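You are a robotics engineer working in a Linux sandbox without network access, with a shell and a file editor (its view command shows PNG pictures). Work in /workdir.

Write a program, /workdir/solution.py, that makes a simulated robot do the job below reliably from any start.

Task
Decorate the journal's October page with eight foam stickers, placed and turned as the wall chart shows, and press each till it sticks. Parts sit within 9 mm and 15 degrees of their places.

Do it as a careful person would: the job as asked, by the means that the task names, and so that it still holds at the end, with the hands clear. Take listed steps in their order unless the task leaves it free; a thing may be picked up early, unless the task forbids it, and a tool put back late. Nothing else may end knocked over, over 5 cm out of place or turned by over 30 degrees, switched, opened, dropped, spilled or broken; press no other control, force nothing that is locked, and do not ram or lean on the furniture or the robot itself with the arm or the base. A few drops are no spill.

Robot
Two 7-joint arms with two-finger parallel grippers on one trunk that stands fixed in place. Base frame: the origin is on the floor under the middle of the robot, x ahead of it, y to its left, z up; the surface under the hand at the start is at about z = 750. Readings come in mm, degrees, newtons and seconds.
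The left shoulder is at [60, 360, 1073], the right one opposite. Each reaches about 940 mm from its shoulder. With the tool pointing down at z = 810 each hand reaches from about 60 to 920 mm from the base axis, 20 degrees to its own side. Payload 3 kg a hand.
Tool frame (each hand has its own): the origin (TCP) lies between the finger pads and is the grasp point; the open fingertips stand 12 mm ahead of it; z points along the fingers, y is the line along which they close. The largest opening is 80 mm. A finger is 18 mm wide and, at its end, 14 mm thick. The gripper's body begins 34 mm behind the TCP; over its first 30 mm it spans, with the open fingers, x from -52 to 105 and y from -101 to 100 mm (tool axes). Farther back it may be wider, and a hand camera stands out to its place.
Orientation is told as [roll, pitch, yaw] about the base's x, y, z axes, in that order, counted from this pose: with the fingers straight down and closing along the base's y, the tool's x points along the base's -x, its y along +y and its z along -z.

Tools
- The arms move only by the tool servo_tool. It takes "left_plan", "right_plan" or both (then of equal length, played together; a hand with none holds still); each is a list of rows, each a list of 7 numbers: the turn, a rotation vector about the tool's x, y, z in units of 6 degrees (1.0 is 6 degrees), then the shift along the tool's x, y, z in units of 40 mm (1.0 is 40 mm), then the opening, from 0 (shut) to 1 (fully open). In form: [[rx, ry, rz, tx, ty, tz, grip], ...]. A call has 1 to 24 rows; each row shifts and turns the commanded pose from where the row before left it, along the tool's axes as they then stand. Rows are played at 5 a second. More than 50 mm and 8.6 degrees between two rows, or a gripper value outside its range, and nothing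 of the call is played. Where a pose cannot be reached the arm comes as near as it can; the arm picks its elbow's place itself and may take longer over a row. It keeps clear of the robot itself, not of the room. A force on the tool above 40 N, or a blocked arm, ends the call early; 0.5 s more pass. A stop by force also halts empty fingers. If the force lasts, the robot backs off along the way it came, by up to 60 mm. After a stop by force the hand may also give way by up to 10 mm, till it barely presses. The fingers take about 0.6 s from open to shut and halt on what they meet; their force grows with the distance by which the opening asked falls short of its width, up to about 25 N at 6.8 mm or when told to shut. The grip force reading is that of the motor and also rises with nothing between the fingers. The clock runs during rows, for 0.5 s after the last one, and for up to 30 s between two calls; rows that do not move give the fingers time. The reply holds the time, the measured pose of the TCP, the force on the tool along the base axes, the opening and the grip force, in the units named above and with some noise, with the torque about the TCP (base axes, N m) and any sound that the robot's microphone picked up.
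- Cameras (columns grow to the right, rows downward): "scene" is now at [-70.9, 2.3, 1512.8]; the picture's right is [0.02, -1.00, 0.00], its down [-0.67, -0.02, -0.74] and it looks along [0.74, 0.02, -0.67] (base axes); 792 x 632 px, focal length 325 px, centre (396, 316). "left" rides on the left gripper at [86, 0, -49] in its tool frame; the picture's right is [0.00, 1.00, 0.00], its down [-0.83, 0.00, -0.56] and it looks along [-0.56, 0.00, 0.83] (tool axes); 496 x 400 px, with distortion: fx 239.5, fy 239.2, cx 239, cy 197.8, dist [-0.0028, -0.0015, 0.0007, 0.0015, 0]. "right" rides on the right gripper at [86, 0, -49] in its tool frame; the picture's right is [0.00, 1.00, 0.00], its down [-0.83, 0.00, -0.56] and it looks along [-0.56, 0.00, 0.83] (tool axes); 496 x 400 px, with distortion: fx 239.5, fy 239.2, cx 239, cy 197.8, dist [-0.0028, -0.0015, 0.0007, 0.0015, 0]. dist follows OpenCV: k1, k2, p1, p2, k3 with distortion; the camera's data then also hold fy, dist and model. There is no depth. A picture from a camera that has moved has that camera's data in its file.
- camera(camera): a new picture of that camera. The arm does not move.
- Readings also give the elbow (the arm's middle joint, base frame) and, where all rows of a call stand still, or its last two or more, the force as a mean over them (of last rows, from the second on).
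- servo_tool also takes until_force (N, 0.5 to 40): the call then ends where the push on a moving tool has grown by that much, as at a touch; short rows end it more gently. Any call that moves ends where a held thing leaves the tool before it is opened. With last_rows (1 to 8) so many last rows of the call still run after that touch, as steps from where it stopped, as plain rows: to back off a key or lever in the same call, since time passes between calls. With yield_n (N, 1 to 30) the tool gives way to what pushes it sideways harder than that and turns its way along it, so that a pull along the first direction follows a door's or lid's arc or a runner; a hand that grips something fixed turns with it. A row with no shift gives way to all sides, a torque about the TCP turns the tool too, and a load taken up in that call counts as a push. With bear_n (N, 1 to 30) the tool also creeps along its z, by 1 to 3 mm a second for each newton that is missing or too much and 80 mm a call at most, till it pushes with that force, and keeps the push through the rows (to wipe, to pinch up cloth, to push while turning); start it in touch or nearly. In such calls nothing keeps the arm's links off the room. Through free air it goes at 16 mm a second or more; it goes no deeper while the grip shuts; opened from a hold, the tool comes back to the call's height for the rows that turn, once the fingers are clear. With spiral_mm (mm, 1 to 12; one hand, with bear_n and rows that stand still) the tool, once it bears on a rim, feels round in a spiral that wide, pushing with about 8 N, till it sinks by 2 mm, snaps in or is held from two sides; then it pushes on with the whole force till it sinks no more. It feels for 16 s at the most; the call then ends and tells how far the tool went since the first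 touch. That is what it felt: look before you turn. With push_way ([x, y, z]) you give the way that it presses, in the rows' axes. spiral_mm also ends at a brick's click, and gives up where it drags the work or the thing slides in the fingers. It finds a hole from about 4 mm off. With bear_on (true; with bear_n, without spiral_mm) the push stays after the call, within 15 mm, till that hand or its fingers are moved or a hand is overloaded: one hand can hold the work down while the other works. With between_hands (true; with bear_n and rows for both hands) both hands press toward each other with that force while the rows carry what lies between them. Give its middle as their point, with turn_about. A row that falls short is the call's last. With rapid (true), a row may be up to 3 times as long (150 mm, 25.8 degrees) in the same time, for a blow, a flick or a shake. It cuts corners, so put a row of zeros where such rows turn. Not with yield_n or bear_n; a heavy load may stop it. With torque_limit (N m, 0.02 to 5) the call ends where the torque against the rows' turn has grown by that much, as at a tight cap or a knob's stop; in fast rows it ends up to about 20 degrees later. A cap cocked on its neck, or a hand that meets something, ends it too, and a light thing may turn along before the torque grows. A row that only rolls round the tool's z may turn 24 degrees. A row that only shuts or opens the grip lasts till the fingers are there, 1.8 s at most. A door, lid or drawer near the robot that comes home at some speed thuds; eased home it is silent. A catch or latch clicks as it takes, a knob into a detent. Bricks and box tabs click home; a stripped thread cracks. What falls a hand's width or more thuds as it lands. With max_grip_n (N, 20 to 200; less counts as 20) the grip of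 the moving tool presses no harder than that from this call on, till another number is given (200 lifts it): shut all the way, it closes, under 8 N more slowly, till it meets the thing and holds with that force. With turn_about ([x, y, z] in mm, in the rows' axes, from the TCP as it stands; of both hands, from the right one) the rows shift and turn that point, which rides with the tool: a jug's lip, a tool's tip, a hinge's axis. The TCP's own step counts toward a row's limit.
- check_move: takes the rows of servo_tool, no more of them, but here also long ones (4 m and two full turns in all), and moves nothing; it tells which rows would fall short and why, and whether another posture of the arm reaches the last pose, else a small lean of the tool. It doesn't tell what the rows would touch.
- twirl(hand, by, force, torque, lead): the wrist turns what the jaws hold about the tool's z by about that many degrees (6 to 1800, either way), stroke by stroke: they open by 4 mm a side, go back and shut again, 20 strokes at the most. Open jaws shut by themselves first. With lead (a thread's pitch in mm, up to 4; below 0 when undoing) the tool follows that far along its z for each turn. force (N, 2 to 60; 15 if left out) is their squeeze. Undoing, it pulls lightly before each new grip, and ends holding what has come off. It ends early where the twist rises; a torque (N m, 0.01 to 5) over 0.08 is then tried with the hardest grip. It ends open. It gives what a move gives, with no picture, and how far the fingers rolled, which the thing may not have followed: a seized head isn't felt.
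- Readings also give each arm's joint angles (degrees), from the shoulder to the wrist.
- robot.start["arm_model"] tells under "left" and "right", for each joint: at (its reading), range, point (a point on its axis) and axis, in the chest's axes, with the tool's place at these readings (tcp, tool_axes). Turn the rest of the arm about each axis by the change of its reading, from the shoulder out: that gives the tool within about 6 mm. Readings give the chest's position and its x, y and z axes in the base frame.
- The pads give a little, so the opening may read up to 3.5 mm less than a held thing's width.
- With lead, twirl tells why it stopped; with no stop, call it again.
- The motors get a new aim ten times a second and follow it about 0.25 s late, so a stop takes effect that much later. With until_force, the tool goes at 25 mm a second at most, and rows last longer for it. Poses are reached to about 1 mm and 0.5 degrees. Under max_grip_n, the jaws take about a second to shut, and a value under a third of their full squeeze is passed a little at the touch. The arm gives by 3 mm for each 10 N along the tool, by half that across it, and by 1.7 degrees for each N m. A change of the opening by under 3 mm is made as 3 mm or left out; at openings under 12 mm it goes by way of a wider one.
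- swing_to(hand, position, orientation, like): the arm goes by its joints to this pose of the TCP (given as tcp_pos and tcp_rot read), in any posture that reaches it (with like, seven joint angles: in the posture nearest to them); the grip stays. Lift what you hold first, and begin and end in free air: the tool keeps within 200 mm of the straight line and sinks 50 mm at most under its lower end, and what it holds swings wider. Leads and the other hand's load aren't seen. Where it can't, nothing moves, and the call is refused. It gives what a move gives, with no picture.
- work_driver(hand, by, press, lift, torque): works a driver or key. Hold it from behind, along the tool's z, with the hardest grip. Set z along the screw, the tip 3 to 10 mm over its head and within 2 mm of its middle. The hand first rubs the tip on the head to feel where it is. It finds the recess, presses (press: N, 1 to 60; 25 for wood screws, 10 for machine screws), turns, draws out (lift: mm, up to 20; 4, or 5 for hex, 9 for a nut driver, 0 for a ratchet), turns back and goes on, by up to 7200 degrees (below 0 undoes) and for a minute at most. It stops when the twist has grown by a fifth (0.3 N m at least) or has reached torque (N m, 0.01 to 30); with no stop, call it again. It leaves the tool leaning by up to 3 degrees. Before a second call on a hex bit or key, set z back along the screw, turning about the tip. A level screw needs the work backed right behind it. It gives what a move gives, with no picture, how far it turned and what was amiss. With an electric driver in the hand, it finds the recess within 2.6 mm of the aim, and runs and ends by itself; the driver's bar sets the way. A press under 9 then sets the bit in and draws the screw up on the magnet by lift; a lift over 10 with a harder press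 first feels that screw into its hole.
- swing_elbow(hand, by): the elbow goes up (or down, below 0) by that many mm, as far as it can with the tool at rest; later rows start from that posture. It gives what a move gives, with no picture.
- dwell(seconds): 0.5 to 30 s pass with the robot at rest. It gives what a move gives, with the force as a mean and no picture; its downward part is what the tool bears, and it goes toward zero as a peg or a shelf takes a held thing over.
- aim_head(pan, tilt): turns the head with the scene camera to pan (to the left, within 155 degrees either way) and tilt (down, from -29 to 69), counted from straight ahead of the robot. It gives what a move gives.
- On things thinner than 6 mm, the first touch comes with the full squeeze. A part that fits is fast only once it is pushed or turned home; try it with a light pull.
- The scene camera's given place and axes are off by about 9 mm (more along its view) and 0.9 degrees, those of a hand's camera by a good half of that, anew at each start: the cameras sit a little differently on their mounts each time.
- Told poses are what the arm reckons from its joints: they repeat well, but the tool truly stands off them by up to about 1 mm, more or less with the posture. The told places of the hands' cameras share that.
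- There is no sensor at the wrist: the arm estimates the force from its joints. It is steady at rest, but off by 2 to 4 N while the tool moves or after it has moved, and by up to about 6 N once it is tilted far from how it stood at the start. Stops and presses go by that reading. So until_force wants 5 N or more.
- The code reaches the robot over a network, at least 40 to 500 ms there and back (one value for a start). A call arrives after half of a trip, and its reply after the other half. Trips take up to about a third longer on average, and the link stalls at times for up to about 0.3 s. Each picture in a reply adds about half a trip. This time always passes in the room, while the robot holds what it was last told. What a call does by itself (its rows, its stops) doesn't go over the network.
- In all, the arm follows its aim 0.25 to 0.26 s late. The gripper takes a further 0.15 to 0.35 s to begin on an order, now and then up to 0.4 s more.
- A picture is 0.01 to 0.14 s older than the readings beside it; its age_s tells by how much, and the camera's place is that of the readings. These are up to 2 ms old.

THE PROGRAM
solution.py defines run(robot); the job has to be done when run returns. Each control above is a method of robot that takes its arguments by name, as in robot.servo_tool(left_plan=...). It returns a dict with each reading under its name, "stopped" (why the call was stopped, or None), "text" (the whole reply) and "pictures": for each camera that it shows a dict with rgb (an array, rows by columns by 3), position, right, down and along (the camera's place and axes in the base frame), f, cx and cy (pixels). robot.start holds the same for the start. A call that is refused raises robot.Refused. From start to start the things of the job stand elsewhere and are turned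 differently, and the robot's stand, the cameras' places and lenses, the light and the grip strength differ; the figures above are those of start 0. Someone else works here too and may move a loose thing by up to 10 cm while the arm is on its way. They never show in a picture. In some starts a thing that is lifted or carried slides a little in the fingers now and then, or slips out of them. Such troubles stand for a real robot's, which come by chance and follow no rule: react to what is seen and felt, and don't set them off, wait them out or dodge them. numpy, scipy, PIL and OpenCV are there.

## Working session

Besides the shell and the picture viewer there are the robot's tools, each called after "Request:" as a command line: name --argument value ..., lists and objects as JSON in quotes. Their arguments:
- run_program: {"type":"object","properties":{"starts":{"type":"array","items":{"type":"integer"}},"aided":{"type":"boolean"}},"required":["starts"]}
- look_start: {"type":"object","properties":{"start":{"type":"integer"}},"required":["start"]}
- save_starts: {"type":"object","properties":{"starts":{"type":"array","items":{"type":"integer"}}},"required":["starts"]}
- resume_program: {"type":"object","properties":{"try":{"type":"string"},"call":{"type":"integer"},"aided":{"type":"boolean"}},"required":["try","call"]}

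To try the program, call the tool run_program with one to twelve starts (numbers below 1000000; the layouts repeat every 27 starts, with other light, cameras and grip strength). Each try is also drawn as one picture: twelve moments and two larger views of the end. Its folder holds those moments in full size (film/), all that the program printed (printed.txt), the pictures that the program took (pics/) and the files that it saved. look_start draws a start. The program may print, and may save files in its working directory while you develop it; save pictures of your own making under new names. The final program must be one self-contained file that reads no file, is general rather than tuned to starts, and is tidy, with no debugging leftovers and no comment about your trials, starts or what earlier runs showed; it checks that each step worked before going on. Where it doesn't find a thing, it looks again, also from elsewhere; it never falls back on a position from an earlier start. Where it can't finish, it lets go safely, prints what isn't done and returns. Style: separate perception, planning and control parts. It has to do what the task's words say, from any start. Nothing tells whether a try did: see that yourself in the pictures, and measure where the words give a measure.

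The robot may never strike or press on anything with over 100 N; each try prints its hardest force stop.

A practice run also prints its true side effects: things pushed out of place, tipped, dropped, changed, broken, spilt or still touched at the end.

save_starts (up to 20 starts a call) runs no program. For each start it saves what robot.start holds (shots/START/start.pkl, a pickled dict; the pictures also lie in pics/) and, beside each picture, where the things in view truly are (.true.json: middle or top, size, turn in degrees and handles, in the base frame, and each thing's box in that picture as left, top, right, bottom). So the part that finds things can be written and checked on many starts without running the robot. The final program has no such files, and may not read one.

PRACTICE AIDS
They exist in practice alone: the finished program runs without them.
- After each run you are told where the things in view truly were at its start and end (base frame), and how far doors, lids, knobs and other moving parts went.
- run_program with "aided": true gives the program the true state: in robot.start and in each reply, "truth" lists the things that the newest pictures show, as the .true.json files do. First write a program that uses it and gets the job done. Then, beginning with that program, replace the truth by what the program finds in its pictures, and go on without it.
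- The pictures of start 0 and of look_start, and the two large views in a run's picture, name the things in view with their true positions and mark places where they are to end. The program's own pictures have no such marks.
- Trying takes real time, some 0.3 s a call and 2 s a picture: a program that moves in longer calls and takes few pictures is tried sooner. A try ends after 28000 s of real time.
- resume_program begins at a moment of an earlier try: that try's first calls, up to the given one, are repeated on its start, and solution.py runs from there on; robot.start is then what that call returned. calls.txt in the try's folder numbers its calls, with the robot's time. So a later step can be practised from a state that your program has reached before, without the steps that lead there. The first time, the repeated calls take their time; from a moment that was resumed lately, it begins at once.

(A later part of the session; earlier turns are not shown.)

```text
truly, at the end (base frame, mm): foam ice cream sticker middle [680.0, 369.0, 759.0], turned -79.0 degrees; foam donut sticker middle [689.0, 325.0, 759.0], turned -87.0 degrees; foam ice lolly sticker middle [682.0, 282.0, 759.0], turned -112.0 degrees; foam macaron sticker middle [618.0, 280.0, 759.0], turned -88.0 degrees; foam cupcake sticker middle [529.0, 375.0, 759.0], turned -70.0 degrees; foam cheesecake sticker middle [526.0, 329.0, 759.0], turned -88.0 degrees; foam chocolate cake sticker middle [533.0, 285.0, 759.0], turned -108.0 degrees; foam strawberry sticker middle [576.0, 380.0, 759.0], turned -89.0 degrees; macaron sticker middle [563.0, 579.0, 761.0], turned -91.0 degrees; cheesecake sticker middle [557.0, 618.0, 762.0], turned -94.0 degrees; ice cream sticker middle [617.0, 586.0, 758.0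], turned -94.0 degrees; sticker book cover middle [570.0, 595.0, 757.0], turned to -0.0 degrees (shut 0.0, open 175.0); tracker page fold middle [607.0, 522.0, 758.0], turned to 0.9 degrees (shut 0.0, open 60.0); sticker book middle [570.0, 595.0, 753.0], turned -93.0 degrees; sticker pack middle [633.0, 609.0, 757.0], turned -94.0 degrees; cupcake sticker middle [558.0, 648.0, 762.0], turned -94.0 degrees
truly, parts that move: thermal printer power switch slides from 0 (shut) to 10 (open) mm: 0 at the start, 0 to 0 on the way, 0 at the end; print key slides from 0 (shut) to 2 (open) mm: -0 at the start, -0 to -0 on the way, -0 at the end; thermal printer design dial turns from -45 (shut) to 45 (open) degrees: -0 at the start, -0 to -0 on the way, -0 at the end; thermal printer lid turns from 0 (shut) to 105 (open) degrees: -0 at the start, -0 to -0 on the way, -0 at the end; sticker sheet fold turns from 0 (shut) to 70 (open) degrees: 0 at the start, 0 to 0 on the way, 0 at the end; sticker sheet fold turns from 0 (shut) to 70 (open) degrees: 0 at the start, 0 to 0 on the way, 0 at the end; sticker pack end flap turns from 0 (shut) to 178 (open) degrees: -0 at the start, -0 to -0 on the way, -0 at the end; sticker book cover turns from 0 (shut) to 175 (open) degrees: -0 at the start, -0 to -0 on the way, -0 at the end
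Done: the sticker for 28 mm from the page's left and 30 mm from its top, off by 1.0 mm and 0 degrees.
Done: the sticker for 77 mm from the page's left and 24 mm from its top, off by 1.6 mm and 2 degrees.
Done: the sticker for 120 mm from the page's left and 33 mm from its top, off by 1.4 mm and 2 degrees.
Done: the sticker for 119 mm from the page's left and 99 mm from its top, off by 3.5 mm and 1 degrees.
Done: the sticker for 19 mm from the page's left and 136 mm from its top, off by 0.7 mm and 1 degrees.
Done: the sticker for 23 mm from the page's left and 183 mm from its top, off by 1.4 mm and 0 degrees.
Done: the sticker for 68 mm from the page's left and 185 mm from its top, off by 3.0 mm and 1 degrees.
Done: the sticker for 117 mm from the page's left and 180 mm from its top, off by 1.0 mm and 2 degrees.

start 5006: the program crashed; ended at 788 s after 423 calls; force stops 0; side effects: none; picture: runs/052_start5006/film.png
truly, at the start (base frame, mm): foam ice cream sticker middle [830.0, -138.0, 780.0], turned -101.0 degrees; foam donut sticker middle [714.0, -59.0, 780.0], turned -101.0 degrees; foam ice lolly sticker middle [773.0, -70.0, 780.0], turned -101.0 degrees; foam macaron sticker middle [840.0, -83.0, 780.0], turned -101.0 degrees; foam cupcake sticker middle [693.0, -169.0, 780.0], turned -101.0 degrees; foam cheesecake sticker middle [762.0, -125.0, 780.0], turned -101.0 degrees; foam chocolate cake sticker middle [752.0, -180.0, 780.0], turned -101.0 degrees; foam strawberry sticker middle [703.0, -114.0, 780.0], turned -101.0 degrees; grey fineliner cap middle [704.0, 97.0, 879.0], turned 170.0 degrees; pink highlighter cap middle [675.0, 85.0, 866.0], turned 77.0 degrees; magenta gel pen cap middle [658.0, 53.0, 885.0],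 turned 67.0 degrees; thermal printer design dial middle [629.0, -302.0, 807.0], turned to -0.0 degrees (shut -45.0, open 45.0); thermal printer power switch middle [625.0, -349.0, 805.0], slid to 0.0 (shut 0.0, open 10.0); print key middle [627.0, -330.0, 802.0], slid to -0.0 (shut 0.0, open 2.0); mint highlighter cap middle [728.0, 75.0, 866.0], turned 119.0 degrees; black fineliner cap middle [669.0, 29.0, 879.0], turned 64.0 degrees
truly, at the end (base frame, mm): foam ice cream sticker middle [738.0, -106.0, 762.0], turned -95.0 degrees; foam donut sticker middle [687.0, 175.0, 759.0], turned -90.0 degrees; foam ice lolly sticker middle [679.0, 132.0, 759.0], turned -112.0 degrees; foam macaron sticker middle [612.0, 131.0, 759.0], turned -91.0 degrees; foam cupcake sticker middle [528.0, 228.0, 759.0], turned -71.0 degrees; foam cheesecake sticker middle [523.0, 182.0, 759.0], turned -89.0 degrees; foam chocolate cake sticker middle [531.0, 137.0, 759.0], turned -115.0 degrees; foam strawberry sticker middle [574.0, 231.0, 759.0], turned -89.0 degrees; blue fineliner cap middle [693.0, 18.0, 879.0], turned 82.0 degrees; lilac highlighter cap middle [724.0, 35.0, 866.0], turned 78.0 degrees; black fineliner cap middle [669.0, 29.0, 879.0], turned 64.0 degrees; blue fineliner middle [694.0, 27.0, 824.0], turned 82.0 degrees; black fineliner middle [676.0, 35.0, 824.0], turned 64.0 degrees; lilac highlighter middle [718.0, 39.0, 818.0], turned 78.0 degrees; sticker rack middle [768.0, -126.0, 764.0], turned -100.0 degrees; magenta gel pen cap middle [658.0, 53.0, 885.0], turned 67.0 degrees
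truly, parts that move: thermal printer design dial turns from -45 (shut) to 45 (open) degrees: -0 at the start, -0 to -0 on the way, -0 at the end; thermal printer power switch slides from 0 (shut) to 10 (open) mm: 0 at the start, 0 to 0 on the way, 0 at the end; print key slides from 0 (shut) to 2 (open) mm: -0 at the start, -0 to -0 on the way, -0 at the end; sticker pack end flap turns from 0 (shut) to 178 (open) degrees: -0 at the start, -0 to -0 on the way, -0 at the end; sticker sheet fold turns from 0 (shut) to 70 (open) degrees: 0 at the start, 0 to 0 on the way, 0 at the end; sticker sheet fold turns from 0 (shut) to 70 (open) degrees: -0 at the start, -0 to -0 on the way, -0 at the end; thermal printer lid turns from 0 (shut) to 105 (open) degrees: -0 at the start, -0 to -0 on the way, -0 at the end; october page turns from 0 (shut) to 178 (open) degrees: -0 at the start, -0 to -0 on the way, -0 at the end
Traceback (most recent call last):
  File "solution.py", line 2368, in run
    job.decorate()
    ~~~~~~~~~~~~^^
  File "solution.py", line 2330, in decorate
    self.bring_to_goal(sticker, most_cost)
    ~~~~~~~~~~~~~~~~~~^^^^^^^^^^^^^^^^^^^^
  File "solution.py", line 2291, in bring_to_goal
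    self.transfer(sticker, most_cost)
    ~~~~~~~~~~~~~^^^^^^^^^^^^^^^^^^^^
  File "solution.py", line 2051, in transfer
    (_, hand, grip), rest = self.plan_move(sticker, grips, at_source, most_cost)
                            ~~~~~~~~~~~~~~^^^^^^^^^^^^^^^^^^^^^^^^^^^^^^^^^^^^^^
  File "solution.py", line 2023, in plan_move
    rests = desk.resting_places(sticker, self.lettering)
  File "solution.py", line 1698, in resting_places
    spots = [*at_height(on_page[:4], THICKNESS).reshape(-1, 3),
              ~~~~~~~~~~~~~~~~~~~~~~~~~~~~~~~~~~~~~~~~~^^^^^^^
ValueError: cannot reshape array of size 1 into shape (3)

start 5007: the program ran to its end; ended at 1297 s after 747 calls; force stops 0; side effects: none; picture: runs/052_start5007/film.png
truly, at the start (base frame, mm): foam ice cream sticker middle [817.0, -30.0, 780.0], turned -93.0 degrees; foam donut sticker middle [692.0, 33.0, 780.0], turned -93.0 degrees; foam ice lolly sticker middle [752.0, 29.0, 780.0], turned -93.0 degrees; foam macaron sticker middle [820.0, 26.0, 780.0], turned -93.0 degrees; foam cupcake sticker middle [686.0, -79.0, 780.0], turned -93.0 degrees; foam cheesecake sticker middle [749.0, -27.0, 780.0], turned -93.0 degrees; foam chocolate cake sticker middle [746.0, -82.0, 780.0], turned -93.0 degrees; foam strawberry sticker middle [689.0, -23.0, 780.0], turned -93.0 degrees; magenta gel pen cap middle [658.0, 153.0, 885.0], turned 67.0 degrees; black fineliner cap middle [669.0, 129.0, 879.0], turned 64.0 degrees; pink highlighter cap middle [675.0, 185.0, 866.0], turned 77.0 degrees; grey fineliner cap middle [704.0, 197.0, 879.0], turned 170.0 degrees; blue fineliner cap middle [693.0, 118.0, 879.0], turned 82.0 degrees; mint highlighter cap middle [728.0, 175.0, 866.0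], turned 119.0 degrees; lilac highlighter cap middle [724.0, 135.0, 866.0], turned 78.0 degrees; magenta gel pen middle [668.0, 154.0, 827.0], turned 67.0 degrees
truly, at the end (base frame, mm): foam ice cream sticker middle [673.0, 316.0, 759.0], turned -80.0 degrees; foam donut sticker middle [683.0, 270.0, 759.0], turned -87.0 degrees; foam ice lolly sticker middle [677.0, 229.0, 759.0], turned -113.0 degrees; foam macaron sticker middle [610.0, 229.0, 759.0], turned -90.0 degrees; foam cupcake sticker middle [525.0, 324.0, 759.0], turned -69.0 degrees; foam cheesecake sticker middle [522.0, 278.0, 759.0], turned -88.0 degrees; foam chocolate cake sticker middle [528.0, 232.0, 759.0], turned -109.0 degrees; foam strawberry sticker middle [572.0, 328.0, 759.0], turned -90.0 degrees; cheesecake sticker middle [557.0, 568.0, 762.0], turned -94.0 degrees; cupcake sticker middle [558.0, 598.0, 762.0], turned -94.0 degrees; sticker sheet fold middle [541.0, 565.0, 762.0], turned to -0.0 degrees (shut 0.0, open 70.0); donut sticker middle [606.0, 591.0, 759.0], turned -94.0 degrees; macaron sticker middle [562.0, 529.0, 761.0], turned -91.0 degrees; sticker book cover middle [570.0, 545.0, 757.0], turned to -0.0 degrees (shut 0.0, open 175.0); ice cream sticker middle [617.0, 536.0, 758.0], turned -94.0 degrees; sticker pack middle [633.0, 559.0, 757.0], turned -94.0 degrees
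truly, parts that move: sticker sheet fold turns from 0 (shut) to 70 (open) degrees: 0 at the start, 0 to 0 on the way, 0 at the end; sticker pack end flap turns from 0 (shut) to 178 (open) degrees: -0 at the start, -0 to -0 on the way, -0 at the end; sticker sheet fold turns from 0 (shut) to 70 (open) degrees: -0 at the start, -0 to -0 on the way, -0 at the end; sticker book cover turns from 0 (shut) to 175 (open) degrees: -0 at the start, -0 to -0 on the way, -0 at the end; thermal printer design dial turns from -45 (shut) to 45 (open) degrees: -0 at the start, -0 to -0 on the way, -0 at the end; thermal printer lid turns from 0 (shut) to 105 (open) degrees: -0 at the start, -0 to -0 on the way, -0 at the end; print key slides from 0 (shut) to 2 (open) mm: -0 at the start, -0 to -0 on the way, -0 at the end; thermal printer power switch slides from 0 (shut) to 10 (open) mm: 0 at the start, 0 to 0 on the way, 0 at the end
Done: the sticker for 28 mm from the page's left and 30 mm from its top, off by 0.8 mm and 0 degrees.
Done: the sticker for 77 mm from the page's left and 24 mm from its top, off by 1.5 mm and 3 degrees.
Done: the sticker for 120 mm from the page's left and 33 mm from its top, off by 3.2 mm and 4 degrees.
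Done: the sticker for 119 mm from the page's left and 99 mm from its top, off by 2.4 mm and 0 degrees.
Done: the sticker for 19 mm from the page's left and 135 mm from its top, off by 1.7 mm and 0 degrees.
Done: the sticker for 23 mm from the page's left and 183 mm from its top, off by 1.1 mm and 1 degrees.
Done: the sticker for 68 mm from the page's left and 185 mm from its top, off by 3.3 mm and 1 degrees.
Done: the sticker for 117 mm from the page's left and 180 mm from its top, off by 2.4 mm and 1 degrees.

start 5008: the program ran to its end; ended at 978 s after 525 calls; force stops 0; side effects: none; picture: runs/052_start5008/film.png
truly, at the start (base frame, mm): foam ice cream sticker middle [817.0, -88.0, 780.0], turned -87.0 degrees; foam donut sticker middle [686.0, -39.0, 780.0], turned -87.0 degrees; foam ice lolly sticker middle [746.0, -36.0, 780.0], turned -87.0 degrees; foam macaron sticker middle [814.0, -32.0, 780.0], turned -87.0 degrees; foam cupcake sticker middle [692.0, -151.0, 780.0], turned -87.0 degrees; foam cheesecake sticker middle [749.0, -92.0, 780.0], turned -87.0 degrees; foam chocolate cake sticker middle [752.0, -148.0, 780.0], turned -87.0 degrees; foam strawberry sticker middle [689.0, -95.0, 780.0], turned -87.0 degrees; grey fineliner cap middle [704.0, 147.0, 879.0], turned 170.0 degrees; magenta gel pen cap middle [658.0, 103.0, 885.0], turned 67.0 degrees; pink highlighter cap middle [675.0, 135.0, 866.0], turned 77.0 degrees; black fineliner cap middle [669.0, 79.0, 879.0], turned 64.0 degrees; mint highlighter cap middle [728.0, 125.0, 866.0], turned 119.0 degrees; blue fineliner cap middle [693.0, 68.0, 879.0], turned 82.0 degrees; lilac highlighter cap middle [724.0, 85.0, 866.0], turned 78.0 degrees; thermal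 printer power switch middle [625.0, -299.0, 805.0], slid to 0.0 (shut 0.0, open 10.0)
truly, at the end (base frame, mm): foam ice cream sticker middle [679.0, 271.0, 759.0], turned -80.0 degrees; foam donut sticker middle [691.0, 224.0, 759.0], turned -87.0 degrees; foam ice lolly sticker middle [683.0, 182.0, 759.0], turned -114.0 degrees; foam macaron sticker middle [616.0, 182.0, 759.0], turned -89.0 degrees; foam cupcake sticker middle [530.0, 275.0, 759.0], turned -69.0 degrees; foam cheesecake sticker middle [526.0, 232.0, 759.0], turned -87.0 degrees; foam chocolate cake sticker middle [533.0, 182.0, 759.0], turned -110.0 degrees; foam strawberry sticker middle [578.0, 280.0, 759.0], turned -88.0 degrees; cupcake sticker middle [558.0, 548.0, 762.0], turned -94.0 degrees; donut sticker middle [606.0, 541.0, 759.0], turned -94.0 degrees; cheesecake sticker middle [557.0, 518.0, 762.0], turned -94.0 degrees; clear sticker sheet middle [618.0, 510.0, 758.0], turned -94.0 degrees; chocolate cake sticker middle [646.0, 540.0, 757.0], turned -94.0 degrees; washi tape roll middle [535.0, 618.0, 757.0], turned -20.0 degrees; sticker pack middle [633.0, 509.0, 757.0], turned -94.0 degrees; sticker book cover middle [570.0, 495.0, 757.0], turned to -0.0 degrees (shut 0.0, open 175.0)
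truly, parts that move: thermal printer power switch slides from 0 (shut) to 10 (open) mm: 0 at the start, 0 to 0 on the way, 0 at the end; thermal printer design dial turns from -45 (shut) to 45 (open) degrees: -0 at the start, -0 to -0 on the way, -0 at the end; print key slides from 0 (shut) to 2 (open) mm: -0 at the start, -0 to -0 on the way, -0 at the end; thermal printer lid turns from 0 (shut) to 105 (open) degrees: -0 at the start, -0 to -0 on the way, -0 at the end; sticker sheet fold turns from 0 (shut) to 70 (open) degrees: 0 at the start, 0 to 0 on the way, 0 at the end; sticker sheet fold turns from 0 (shut) to 70 (open) degrees: 0 at the start, 0 to 0 on the way, 0 at the end; sticker sheet fold turns from 0 (shut) to 70 (open) degrees: -0 at the start, -0 to -0 on the way, -0 at the end; sticker pack end flap turns from 0 (shut) to 178 (open) degrees: -0 at the start, -0 to -0 on the way, -0 at the end
Done: the sticker for 28 mm from the page's left and 30 mm from its top, off by 1.2 mm and 1 degrees.
Done: the sticker for 77 mm from the page's left and 24 mm from its top, off by 2.1 mm and 4 degrees.
Done: the sticker for 120 mm from the page's left and 33 mm from its top, off by 1.9 mm and 5 degrees.
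Done: the sticker for 119 mm from the page's left and 99 mm from its top, off by 0.7 mm and 0 degrees.
Done: the sticker for 19 mm from the page's left and 135 mm from its top, off by 0.7 mm and 1 degrees.
Done: the sticker for 23 mm from the page's left and 183 mm from its top, off by 1.7 mm and 0 degrees.
Done: the sticker for 68 mm from the page's left and 185 mm from its top, off by 1.8 mm and 1 degrees.
Done: the sticker for 117 mm from the page's left and 180 mm from its top, off by 2.1 mm and 0 degrees.

start 5009: the program ran to its end; ended at 1026 s after 555 calls; force stops 0; side effects: none; picture: runs/052_start5009/film.png
truly, at the start (base frame, mm): foam ice cream sticker middle [851.0, 14.0, 780.0], turned -89.0 degrees; foam donut sticker middle [721.0, 67.0, 780.0], turned -89.0 degrees; foam ice lolly sticker middle [781.0, 68.0, 780.0], turned -89.0 degrees; foam macaron sticker middle [849.0, 70.0, 780.0], turned -89.0 degrees; foam cupcake sticker middle [724.0, -45.0, 780.0], turned -89.0 degrees; foam cheesecake sticker middle [783.0, 12.0, 780.0], turned -89.0 degrees; foam chocolate cake sticker middle [784.0, -44.0, 780.0], turned -89.0 degrees; foam strawberry sticker middle [723.0, 11.0, 780.0], turned -89.0 degrees; thermal printer lid middle [699.0, -180.0, 805.0], turned to -0.0 degrees (shut 0.0, open 105.0); thermal printer design dial middle [629.0, -152.0, 807.0], turned to -0.0 degrees (shut -45.0, open 45.0); thermal printer power switch middle [625.0, -199.0, 805.0], slid to 0.0 (shut 0.0, open 10.0); print key middle [627.0, -180.0, 802.0], slid to -0.0 (shut 0.0, open 2.0); thermal printer middle [642.0, -180.0, 778.0], turned -90.0 degrees; magenta gel pen cap middle [658.0, 203.0, 885.0], turned 67.0 degrees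; grey fineliner cap middle [704.0, 247.0, 879.0], turned 170.0 degrees; pink highlighter cap middle [675.0, 235.0, 866.0], turned 77.0 degrees
truly, at the end (base frame, mm): foam ice cream sticker middle [680.0, 369.0, 759.0], turned -79.0 degrees; foam donut sticker middle [689.0, 324.0, 759.0], turned -94.0 degrees; foam ice lolly sticker middle [681.0, 282.0, 759.0], turned -112.0 degrees; foam macaron sticker middle [615.0, 280.0, 759.0], turned -89.0 degrees; foam cupcake sticker middle [530.0, 374.0, 759.0], turned -69.0 degrees; foam cheesecake sticker middle [528.0, 327.0, 759.0], turned -85.0 degrees; foam chocolate cake sticker middle [532.0, 283.0, 759.0], turned -108.0 degrees; foam strawberry sticker middle [577.0, 380.0, 759.0], turned -91.0 degrees; macaron sticker middle [562.0, 579.0, 761.0], turned -91.0 degrees; ice cream sticker middle [617.0, 586.0, 758.0], turned -94.0 degrees; sticker book cover middle [570.0, 595.0, 757.0], turned to -0.0 degrees (shut 0.0, open 175.0); tracker page fold middle [606.0, 522.0, 758.0], turned to 0.9 degrees (shut 0.0, open 60.0); sticker book middle [570.0, 595.0, 753.0], turned -94.0 degrees; sticker pack middle [633.0, 609.0, 757.0], turned -94.0 degrees; donut sticker middle [606.0, 641.0, 759.0], turned -94.0 degrees; tracker page fold middle [607.0, 481.0, 762.0], turned to 1.9 degrees (shut 0.0, open 60.0)
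truly, parts that move: thermal printer lid turns from 0 (shut) to 105 (open) degrees: -0 at the start, -0 to -0 on the way, -0 at the end; thermal printer design dial turns from -45 (shut) to 45 (open) degrees: -0 at the start, -0 to -0 on the way, -0 at the end; thermal printer power switch slides from 0 (shut) to 10 (open) mm: 0 at the start, 0 to 0 on the way, 0 at the end; print key slides from 0 (shut) to 2 (open) mm: -0 at the start, -0 to -0 on the way, -0 at the end; sticker sheet fold turns from 0 (shut) to 70 (open) degrees: 0 at the start, 0 to 0 on the way, 0 at the end; sticker sheet fold turns from 0 (shut) to 70 (open) degrees: 0 at the start, 0 to 0 on the way, 0 at the end; sticker pack end flap turns from 0 (shut) to 178 (open) degrees: -0 at the start, -0 to -0 on the way, -0 at the end; sticker book cover turns from 0 (shut) to 175 (open) degrees: -0 at the start, -0 to -0 on the way, -0 at the end
Done: the sticker for 28 mm from the page's left and 30 mm from its top, off by 0.5 mm and 0 degrees.
Done: the sticker for 77 mm from the page's left and 24 mm from its top, off by 1.0 mm and 5 degrees.
Done: the sticker for 120 mm from the page's left and 33 mm from its top, off by 0.7 mm and 3 degrees.
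Done: the sticker for 119 mm from the page's left and 100 mm from its top, off by 0.4 mm and 0 degrees.
Done: the sticker for 19 mm from the page's left and 136 mm from its top, off by 0.8 mm and 1 degrees.
Done: the sticker for 23 mm from the page's left and 183 mm from its top, off by 0.8 mm and 1 degrees.
Done: the sticker for 68 mm from the page's left and 185 mm from its top, off by 3.0 mm and 4 degrees.
Done: the sticker for 117 mm from the page's left and 180 mm from its top, off by 0.8 mm and 2 degrees.

start 5010: the program ran to its end; ended at 980 s after 474 calls; force stops 0; side effects: none; picture: runs/052_start5010/film.png
truly, at the start (base frame, mm): foam ice cream sticker middle [854.0, -70.0, 780.0], turned -84.0 degrees; foam donut sticker middle [720.0, -28.0, 780.0], turned -84.0 degrees; foam ice lolly sticker middle [780.0, -21.0, 780.0], turned -84.0 degrees; foam macaron sticker middle [847.0, -14.0, 780.0], turned -84.0 degrees; foam cupcake sticker middle [732.0, -139.0, 780.0], turned -84.0 degrees; foam cheesecake sticker middle [786.0, -77.0, 780.0], turned -84.0 degrees; foam chocolate cake sticker middle [791.0, -133.0, 780.0], turned -84.0 degrees; foam strawberry sticker middle [726.0, -83.0, 780.0], turned -84.0 degrees; magenta gel pen cap middle [658.0, 103.0, 885.0], turned 67.0 degrees; pink highlighter cap middle [675.0, 135.0, 866.0], turned 77.0 degrees; black fineliner cap middle [669.0, 79.0, 879.0], turned 64.0 degrees; grey fineliner cap middle [704.0, 147.0, 879.0], turned 170.0 degrees; blue fineliner cap middle [693.0, 68.0, 879.0], turned 82.0 degrees; mint highlighter cap middle [728.0, 125.0, 866.0], turned 119.0 degrees; magenta gel pen middle [668.0, 104.0, 827.0], turned 67.0 degrees; pink highlighter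 middle [680.0, 128.0, 818.0], turned 77.0 degrees
truly, at the end (base frame, mm): foam ice cream sticker middle [679.0, 270.0, 759.0], turned -80.0 degrees; foam donut sticker middle [689.0, 223.0, 759.0], turned -85.0 degrees; foam ice lolly sticker middle [680.0, 181.0, 759.0], turned -114.0 degrees; foam macaron sticker middle [615.0, 181.0, 759.0], turned -90.0 degrees; foam cupcake sticker middle [529.0, 276.0, 759.0], turned -69.0 degrees; foam cheesecake sticker middle [523.0, 232.0, 759.0], turned -88.0 degrees; foam chocolate cake sticker middle [530.0, 184.0, 759.0], turned -112.0 degrees; foam strawberry sticker middle [576.0, 281.0, 759.0], turned -90.0 degrees; cupcake sticker middle [558.0, 548.0, 762.0], turned -94.0 degrees; donut sticker middle [606.0, 541.0, 759.0], turned -94.0 degrees; cheesecake sticker middle [557.0, 518.0, 762.0], turned -94.0 degrees; sticker sheet fold middle [572.0, 513.0, 761.0], turned to 0.0 degrees (shut 0.0, open 70.0); washi tape roll middle [535.0, 618.0, 757.0], turned -20.0 degrees; chocolate cake sticker middle [646.0, 540.0, 757.0], turned -94.0 degrees; sticker pack middle [633.0, 509.0, 757.0], turned -94.0 degrees; sticker book cover middle [570.0, 495.0, 757.0], turned to -0.0 degrees (shut 0.0, open 175.0)
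truly, parts that move: sticker sheet fold turns from 0 (shut) to 70 (open) degrees: 0 at the start, 0 to 0 on the way, 0 at the end; thermal printer power switch slides from 0 (shut) to 10 (open) mm: 0 at the start, 0 to 0 on the way, 0 at the end; sticker sheet fold turns from 0 (shut) to 70 (open) degrees: 0 at the start, 0 to 0 on the way, 0 at the end; sticker pack end flap turns from 0 (shut) to 178 (open) degrees: -0 at the start, -0 to -0 on the way, -0 at the end; sticker sheet fold turns from 0 (shut) to 70 (open) degrees: -0 at the start, -0 to -0 on the way, -0 at the end; thermal printer design dial turns from -45 (shut) to 45 (open) degrees: -0 at the start, -0 to -0 on the way, -0 at the end; october page turns from 0 (shut) to 178 (open) degrees: -0 at the start, -0 to -0 on the way, -0 at the end; tracker page turns from 0 (shut) to 124 (open) degrees: -0.3 at the start, -1.2 to -0.3 on the way, -1.2 at the end
Done: the sticker for 28 mm from the page's left and 30 mm from its top, off by 1.1 mm and 0 degrees.
Done: the sticker for 77 mm from the page's left and 24 mm from its top, off by 1.7 mm and 5 degrees.
Done: the sticker for 120 mm from the page's left and 33 mm from its top, off by 2.0 mm and 5 degrees.
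Done: the sticker for 119 mm from the page's left and 99 mm from its top, off by 1.1 mm and 1 degrees.
Done: the sticker for 19 mm from the page's left and 135 mm from its top, off by 0.7 mm and 0 degrees.
Done: the sticker for 23 mm from the page's left and 183 mm from its top, off by 0.8 mm and 0 degrees.
Done: the sticker for 68 mm from the page's left and 185 mm from its top, off by 2.4 mm and 1 degrees.
Done: the sticker for 117 mm from the page's left and 180 mm from its top, off by 1.9 mm and 2 degrees.

start 5011: the program ran to its end; ended at 989 s after 476 calls; force stops 0; side effects: none; picture: runs/052_start5011/film.png
truly, at the start (base frame, mm): foam ice cream sticker middle [821.0, -43.0, 780.0], turned -93.0 degrees; foam donut sticker middle [696.0, 19.0, 780.0], turned -93.0 degrees; foam ice lolly sticker middle [756.0, 16.0, 780.0], turned -93.0 degrees; foam macaron sticker middle [824.0, 13.0, 780.0], turned -93.0 degrees; foam cupcake sticker middle [690.0, -93.0, 780.0], turned -93.0 degrees; foam cheesecake sticker middle [753.0, -40.0, 780.0], turned -93.0 degrees; foam chocolate cake sticker middle [750.0, -96.0, 780.0], turned -93.0 degrees; foam strawberry sticker middle [693.0, -37.0, 780.0], turned -93.0 degrees; thermal printer power switch middle [625.0, -249.0, 805.0], slid to 0.0 (shut 0.0, open 10.0); print key middle [627.0, -230.0, 802.0], slid to -0.0 (shut 0.0, open 2.0); thermal printer design dial middle [629.0, -202.0, 807.0], turned to -0.0 degrees (shut -45.0, open 45.0); magenta gel pen cap middle [658.0, 153.0, 885.0], turned 67.0 degrees; thermal printer lid middle [699.0, -230.0, 805.0], turned to -0.0 degrees (shut 0.0, open 105.0); black fineliner cap middle [669.0, 129.0, 879.0], turned 64.0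 degrees; pink highlighter cap middle [675.0, 185.0, 866.0], turned 77.0 degrees; thermal printer middle [642.0, -230.0, 778.0], turned -90.0 degrees
truly, at the end (base frame, mm): foam ice cream sticker middle [681.0, 318.0, 759.0], turned -79.0 degrees; foam donut sticker middle [690.0, 272.0, 759.0], turned -95.0 degrees; foam ice lolly sticker middle [683.0, 231.0, 759.0], turned -112.0 degrees; foam macaron sticker middle [616.0, 231.0, 759.0], turned -89.0 degrees; foam cupcake sticker middle [532.0, 323.0, 759.0], turned -69.0 degrees; foam cheesecake sticker middle [527.0, 281.0, 759.0], turned -89.0 degrees; foam chocolate cake sticker middle [533.0, 231.0, 759.0], turned -111.0 degrees; foam strawberry sticker middle [577.0, 327.0, 759.0], turned -89.0 degrees; cupcake sticker middle [558.0, 598.0, 762.0], turned -94.0 degrees; macaron sticker middle [563.0, 529.0, 761.0], turned -91.0 degrees; donut sticker middle [606.0, 591.0, 759.0], turned -94.0 degrees; sticker book cover middle [570.0, 545.0, 757.0], turned to -0.0 degrees (shut 0.0, open 175.0); ice cream sticker middle [617.0, 536.0, 758.0], turned -94.0 degrees; sticker pack middle [633.0, 559.0, 757.0], turned -94.0 degrees; sticker book middle [570.0, 545.0, 753.0], turned -94.0 degrees; tracker page fold middle [608.0, 471.0, 758.0], turned to 0.9 degrees (shut 0.0, open 60.0)
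truly, parts that move: thermal printer power switch slides from 0 (shut) to 10 (open) mm: 0 at the start, 0 to 0 on the way, 0 at the end; print key slides from 0 (shut) to 2 (open) mm: -0 at the start, -0 to -0 on the way, -0 at the end; thermal printer design dial turns from -45 (shut) to 45 (open) degrees: -0 at the start, -0 to -0 on the way, -0 at the end; thermal printer lid turns from 0 (shut) to 105 (open) degrees: -0 at the start, -0 to -0 on the way, -0 at the end; sticker sheet fold turns from 0 (shut) to 70 (open) degrees: 0 at the start, 0 to 0 on the way, 0 at the end; sticker pack end flap turns from 0 (shut) to 178 (open) degrees: -0 at the start, -0 to -0 on the way, -0 at the end; sticker sheet fold turns from 0 (shut) to 70 (open) degrees: 0 at the start, 0 to 0 on the way, 0 at the end; sticker sheet fold turns from 0 (shut) to 70 (open) degrees: -0 at the start, -0 to -0 on the way, -0 at the end
Done: the sticker for 28 mm from the page's left and 30 mm from its top, off by 0.8 mm and 0 degrees.
Done: the sticker for 77 mm from the page's left and 24 mm from its top, off by 1.2 mm and 6 degrees.
Done: the sticker for 120 mm from the page's left and 33 mm from its top, off by 1.2 mm and 3 degrees.
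Done: the sticker for 119 mm from the page's left and 99 mm from its top, off by 1.0 mm and 1 degrees.
Done: the sticker for 19 mm from the page's left and 136 mm from its top, off by 2.7 mm and 1 degrees.
Done: the sticker for 23 mm from the page's left and 183 mm from its top, off by 0.9 mm and 0 degrees.
Done: the sticker for 68 mm from the page's left and 185 mm from its top, off by 0.4 mm and 0 degrees.
Done: the sticker for 117 mm from the page's left and 180 mm from its top, off by 2.2 mm and 0 degrees.
```

```bash
cd /workdir && cat parts/p1_geometry.py | sed -n 1,140p; tail -25 parts/p8_job.py; grep -n "at_height(" parts/*.py
```

```text
# ---------------------------------------------------------------------------------------------
# Geometry
# ---------------------------------------------------------------------------------------------

def wrapped(angle):
    return (angle + 180.0) % 360.0 - 180.0


def heading(angle):
    """Level unit vectors at these angles from the x axis."""
    return np.stack([np.cos(np.radians(angle)), np.sin(np.radians(angle))], -1)


def bearing(vector):
    return np.degrees(np.arctan2(vector[..., 1], vector[..., 0]))


def turned(points, angle):
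    """Plane points turned about the origin; points and angles broadcast."""
    points = np.asarray(points, float)
    cos, sin = np.cos(np.radians(angle)), np.sin(np.radians(angle))
    x, y = points[..., 0], points[..., 1]
    return np.stack([cos * x - sin * y, sin * x + cos * y], -1)


def at_height(points, z):
    points = np.asarray(points, float)
    return np.concatenate([points, np.broadcast_to(z, points.shape[:-1])[..., None]], -1)


def unit(vectors):
    return vectors / np.maximum(np.linalg.norm(vectors, axis=-1, keepdims=True), 1e-9)


def grid(xs, ys):
    """All pairs of the two, indexed [x, y]."""
    return np.stack(np.meshgrid(xs, ys, indexing="ij"), -1)


def disc(diameter):
    return cv2.getStructuringElement(cv2.MORPH_ELLIPSE, (int(diameter) | 1,) * 2)


class Place(NamedTuple):
    """Where a flat thing lies: the middle of its face, its turn, and how it then leans.

    The thing's own x axis points to its top as the chart shows it, its y axis to its left.
    Its lean is a level rotation vector.
    """
    x: float
    y: float
    z: float
    turn: float
    lean_x: float = 0.0
    lean_y: float = 0.0

    @property
    def xy(self):
        return np.array([self.x, self.y])

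    @property
    def lean(self):
        return np.hypot(self.lean_x, self.lean_y)

    @property
    def tipping(self):
        return Rotation.from_rotvec([self.lean_x, self.lean_y, 0.0], degrees=True).as_matrix()

    def on_face(self, offsets):
        """Points in space, from level offsets from the middle that lean with the thing."""
        return np.array(self[:3]) + offsets @ self.tipping[:, :2].T

    def outward(self, points):
        """Plane points in the thing's own axes -> in the axes that the place is given in."""
        return self.xy + turned(points, self.turn)

    def inward(self, points):
        return turned(np.asarray(points) - self.xy, -self.turn)

    def carrying(self, other):
        """The place of a thing that is given relative to this one."""
        return Place(*self.outward(other.xy), self.z + other.z, self.turn + other.turn)

    def relative_to(self, frame):
        return Place(*frame.inward(self.xy), self.z - frame.z, wrapped(self.turn - frame.turn))

    def offset_from(self, other):
        """Level distance and difference in turn."""
        return np.linalg.norm(self.xy - other.xy), abs(wrapped(self.turn - other.turn))


# A hand's pose is an array [x, y, z, yaw, tilt]: the TCP, the turn about the vertical, and the
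# lean about the closing axis, which so stays level. A positive tilt raises the hand's camera.

def tool_axes(poses):
    """Matrices whose columns are the tool's x, y and z axes."""
    yaw, tilt = np.radians(poses[..., 3]), np.radians(poses[..., 4])
    cos_y, sin_y, cos_t, sin_t = np.cos(yaw), np.sin(yaw), np.cos(tilt), np.sin(tilt)
    return np.stack([np.stack([-cos_y * cos_t, -sin_y * cos_t, sin_t], -1),
                     np.stack([-sin_y, cos_y, 0 * yaw], -1),
                     np.stack([-cos_y * sin_t, -sin_y * sin_t, -cos_t], -1)], -1)


def hand_place(pose):
    """The level frame that rides with a hand: its y axis is the closing axis."""
    return Place(*pose[:4])


def raised(pose, by):
    return pose + [0.0, 0.0, by, 0.0, 0.0]


def tip_depth(tilt):
    """How far the fingers' lowest edge lies under the TCP."""
    tilt = np.radians(np.abs(tilt))
    return TIP_REACH * np.cos(tilt) + FINGER_HALF_WIDTH * np.sin(tilt)


def box_corners(low, high):
    return np.array(list(product(*zip(low, high))), float)
        self.let_go()
        self.park()

    def report(self):
        for sticker in self.stickers:
            if sticker in self.pressed:
                distance, turn = self.offset(sticker)
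                print(f"Done: {sticker.name}, off by {distance:.1f} mm and {turn:.0f} degrees.")
            else:
                trouble = self.troubles.get(sticker, "it wasn't placed and pressed")
                print(f"Not done: {sticker.name}: {trouble}.")


def run(robot):
    job = Job(robot)
    try:
        job.prepare()
        job.decorate()
    except Failure as failure:
        print(f"The job was given up: {failure}.")
    try:
        job.withdraw()
    except Failure as failure:
        print(f"The hands couldn't be parked: {failure}.")
    job.report()
parts/p1_geometry.py:28:def at_height(points, z):
parts/p2_view.py:52:        return at_height(flat[:, 0], 1.0) @ self.camera_axes
parts/p5_desk.py:20:        on_level, misfits = at_height(main.on_level(anchors, z), z), []
parts/p5_desk.py:35:    return at_height(main.on_level(np.c_[columns, rows], heights[:, None]), heights)
parts/p5_desk.py:85:    points = at_height(plane, RACK_FLOOR_Z)
parts/p5_desk.py:101:    points, odd = at_height(plane, z), True
parts/p5_desk.py:174:        return np.concatenate([at_height(self.place.outward(part), z) for part, z in parts])
parts/p6_planning.py:37:    *(at_height(45.0 * heading(np.arange(0.0, 360.0, 20.0)), z) for z in (-105, -125, -145, -165)),
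parts/p6_planning.py:152:    return obstacles.gap(at_height(poses[:, :2], RAIL_Z + 25.0))
parts/p6_planning.py:435:    return frame.carrying(Place(*middle, 0.0, 180.0 + grip.yaw)), at_height(fingertips, frame.z)
parts/p8_job.py:97:        points = [self.rack.tops(), at_height(self.litter, self.page.z),
parts/p8_job.py:98:                  at_height(self.page.outward(this_page.reshape(-1, 2)), self.page.z),
parts/p8_job.py:99:                  at_height(self.page.outward(facing_page.reshape(-1, 2)), self.page.z + 8.0)]
parts/p8_job.py:131:        spots = [*at_height(on_page[:4], THICKNESS).reshape(-1, 3),
parts/p8_job.py:132:                 *at_height(on_table[:2], TABLE_Z + THICKNESS - PAGE_Z).reshape(-1, 3)]
```

```bash
cd /workdir && sed -n 1,141p parts/p8_job.py; sed -n 432,462p parts/p8_job.py
```

```text
# ---------------------------------------------------------------------------------------------
# The job
# ---------------------------------------------------------------------------------------------

CLOSE_ENOUGH = (4.0, 6.0)     # offset and turn at which a sticker is left where it lies
GOOD_ENOUGH = (6.0, 10.0)     # the same, once it has been moved several times
TOLERANCE = (9.0, 15.0)
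PRESS_FORCE, PRESS_SECONDS = 9.0, 2.0
LEAST_LEAN = 12.0             # a sticker that seems to lean less is handled as a level one
RELAY_COST = 1.2              # of laying a sticker down on its way, to grip it anew
ASKEW_COST = 20.0             # of not doing so with one that hangs askew in the fingers
CLEAR_COST = 25.0             # a dearer move would bring the fingers onto something
AWKWARD_COST = 10.0           # a dearer grip on a leaning sticker will hardly hold
MOVES_IN_A_ROW, MOST_MOVES, MOST_NUDGES, MOST_VAIN_HUNTS = 5, 14, 3, 4    # for each sticker
ROUNDS = 4


def within(offset, limits):
    return offset[0] <= limits[0] and offset[1] <= limits[1]


class Desk:
    """What is known of the things on the desk."""

    def __init__(self, obstacles, page):
        self.obstacles, self.page = obstacles, page
        self.places = {}     # of the stickers, where they were last seen or let go
        self.rack = None
        self.litter = np.zeros((0, 2))    # points of other low things, which may roll at a touch

    def on_page(self, place, margin=0.0):
        over = np.all(np.abs(self.page.inward(place.xy)) < PAGE_SIZE / 2 + margin)
        return over and place.z < RAIL_Z

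    def beyond_spine(self, point):
        return np.all(self.page.inward(point) > PAGE_SIZE / 2 * [-1.1, 1.0])

    def in_plain_view(self, place):
        """Whether a sticker at this place lies level, with no rail to hide it."""
        return not place.lean and (place.z > RAIL_Z or not self.rack.covers(place.xy))

    def page_moved_to(self, page):
        for sticker, place in self.places.items():
            if self.on_page(place):
                self.places[sticker] = page.carrying(place.relative_to(self.page))
        self.page = page

    def rack_moved(self, seen):
        """Follow the rack after some of the untouched stickers on it, and those after the rack."""
        self.rack.follow(seen)
        for sticker, home in self.rack.homes.items():
            self.places[sticker] = seen.get(sticker, self.rack.place.carrying(home))

    def note_litter(self, views, middle, reach):
        """Replace what is known of the other low things around a point by what views show."""
        self.litter = self.litter[np.abs(self.litter - middle).max(1) > reach]
        found = loose_things(views, middle, reach, self.around(None).clutter)
        self.litter = np.r_[self.litter, found]

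    def grounds(self, point, reach):
        """The heights that a sticker can rest on within reach of a point."""
        beyond_page = np.max(np.abs(self.page.inward(point)) - PAGE_SIZE / 2)
        heights = [] if beyond_page < -reach or self.rack.covers(point, -reach) else [TABLE_Z]
        if beyond_page < reach:
            heights += [PAGE_Z]
        if self.rack.covers(point, reach):
            heights += [RACK_FLOOR_Z, RAIL_Z]
        return heights

    def settled(self, sticker, place):
        """A roughly measured place, corrected by what the sticker must be resting on."""
        if place.lean < LEAST_LEAN:
            place = Place(*place[:4])
        errors = sticker.lowest_at(place) - np.array(self.grounds(place.xy, 15.0))
        error = min(errors, key=abs)
        resting = abs(error) < 3.0 + place.lean / 10 or errors.max() < 0.0
        return place._replace(z=place.z - error) if resting else place

    def gripping_places(self, sticker):
        """Level places to take a sticker at; for a leaning one, also lower and toward its foot."""
        place = self.places[sticker]
        if not place.lean:
            return [place]
        downhill = np.array([place.lean_y, -place.lean_x]) / place.lean
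        tips = [z for z in [*self.grounds(place.xy, 30.0), place.z - 8.0]
                if max(place.z - PAD_HEIGHT, TABLE_Z) <= z < place.z - 1.0]
        return [Place(*(place.xy + aside * downhill), z + THICKNESS, place.turn)
                for z, aside in product(tips or [TABLE_Z], (0.0, 4.0, 8.0, 12.0))]

    def around(self, handled):
        """What is in the way when a sticker is handled."""
        spine = PAGE_SIZE[1] / 2
        facing_page = grid(np.arange(-105.0, 106.0, 3.0), np.arange(spine + 1, spine + 40, 4.0))
        this_page = grid(np.linspace(-0.5, 0.5, 53), np.linspace(-0.5, 0.5, 35)) * PAGE_SIZE
        points = [self.rack.tops(), at_height(self.litter, self.page.z),
                  at_height(self.page.outward(this_page.reshape(-1, 2)), self.page.z),
                  at_height(self.page.outward(facing_page.reshape(-1, 2)), self.page.z + 8.0)]
        for sticker, place in self.places.items():
            if sticker is not handled:
                rings = np.r_[sticker.outline[::3], 0.5 * sticker.outline[::12]]
                points.append(place.on_face(turned(rings, place.turn)))
        return Surroundings(self.obstacles, np.concatenate(points))

    def raised_things(self, handled):
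        clutter = self.around(handled).clutter
        return clutter[np.abs(clutter[:, 2] - self.page.z) > 1.0, :2]

    def goal_is_free(self, sticker):
        room = np.float32(self.page.carrying(sticker.goal).outward(sticker.face.outline))
        return not any(cv2.intersectConvexConvex(room, np.float32(place.outward(other.outline)))[0]
                       for other, place in self.places.items() if other is not sticker)

    def resting_places(self, sticker, lettering):
        """Free places to lay a sticker on and grip it anew: on the page, then on the table."""
        things = self.page.inward(self.raised_things(sticker))
        taken = cKDTree(np.r_[things, lettering.points[::20]])

        def free_spots(xs, ys, liked):
            spots, chosen = grid(xs, ys).reshape(-1, 2), []
            room = taken.query(spots)[0] - np.linalg.norm(sticker.outline, axis=1).max()
            merit = np.minimum(room, 8.0) - 0.01 * np.linalg.norm(spots - liked, axis=1)
            for spot in spots[np.argsort(-merit)[:np.sum(merit > -2.0)]]:
                if all(np.linalg.norm(spot - other) > 35 for other in chosen):
                    chosen.append(spot)
            return chosen

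        on_page = free_spots(np.arange(-80.0, 81.0, 8.0), np.arange(-44.0, 45.0, 8.0), (-50, -20))
        on_table = free_spots([-180.0, -220.0], np.arange(-240.0, 1.0, 60.0), (-180, -180))
        spots = [*at_height(on_page[:4], THICKNESS).reshape(-1, 3),
                 *at_height(on_table[:2], TABLE_Z + THICKNESS - PAGE_Z).reshape(-1, 3)]
        return [self.page.carrying(Place(*spot, turn))
                for spot in spots for turn in (0, 30, -30, 60, -60, 90, -90, 135, -135, 180)]


def places_to_look(middle):
    """A point, then points around it, the nearest first."""
    offsets = grid(*[170.0 * np.arange(-3, 4)] * 2).reshape(-1, 2)
    points = middle + offsets[np.argsort(np.linalg.norm(offsets, axis=1), kind="stable")]
    return [point for point in points if 270 < point[0] < 950 and abs(point[1]) < 500]
        return seen.place

    # --- handling ---

    def taking_costs(self, hand, sticker, grips):
        """For each of a sticker's gripping places, the costs of these grips there."""
        desk, around = self.desk, self.desk.around(sticker)
        return np.array([picking_costs(hand, grips, level, around)
                         + leaning_costs(grips, desk.places[sticker], level)
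                         for level in desk.gripping_places(sticker)])

    def grips_on(self, side):
        grips = grip_contacts(side).copy()
        grips.cost += self.penalties[side]
        return grips

    def plan_move(self, sticker, grips, at_source, most_cost):
        """The grip for a sticker's next move, and the resting place if the move ends at one."""
        desk, around = self.desk, self.desk.around(sticker)
        goal = desk.page.carrying(sticker.goal)
        at_end = {hand: laying_costs(hand, grips, goal, around) for hand in HANDS}
        if sticker.up is sticker.back:
            at_end = {giver: handing_costs(sticker) + min(at_end[taker].min(), 2 * RELAY_COST)
                      for giver, taker in (HANDS, HANDS[::-1])}
        rests = desk.resting_places(sticker, self.lettering)
        cost, move = plan_transfer(grips, at_source, at_end, rests, around,
                                   ASKEW_COST if desk.places[sticker].lean else 0.0,
                                   RELAY_COST * (1 + self.moves[sticker] / 3))
        if cost >= most_cost:
            raise Impasse("no grip on it is within reach and clear of other things")
        return move
```

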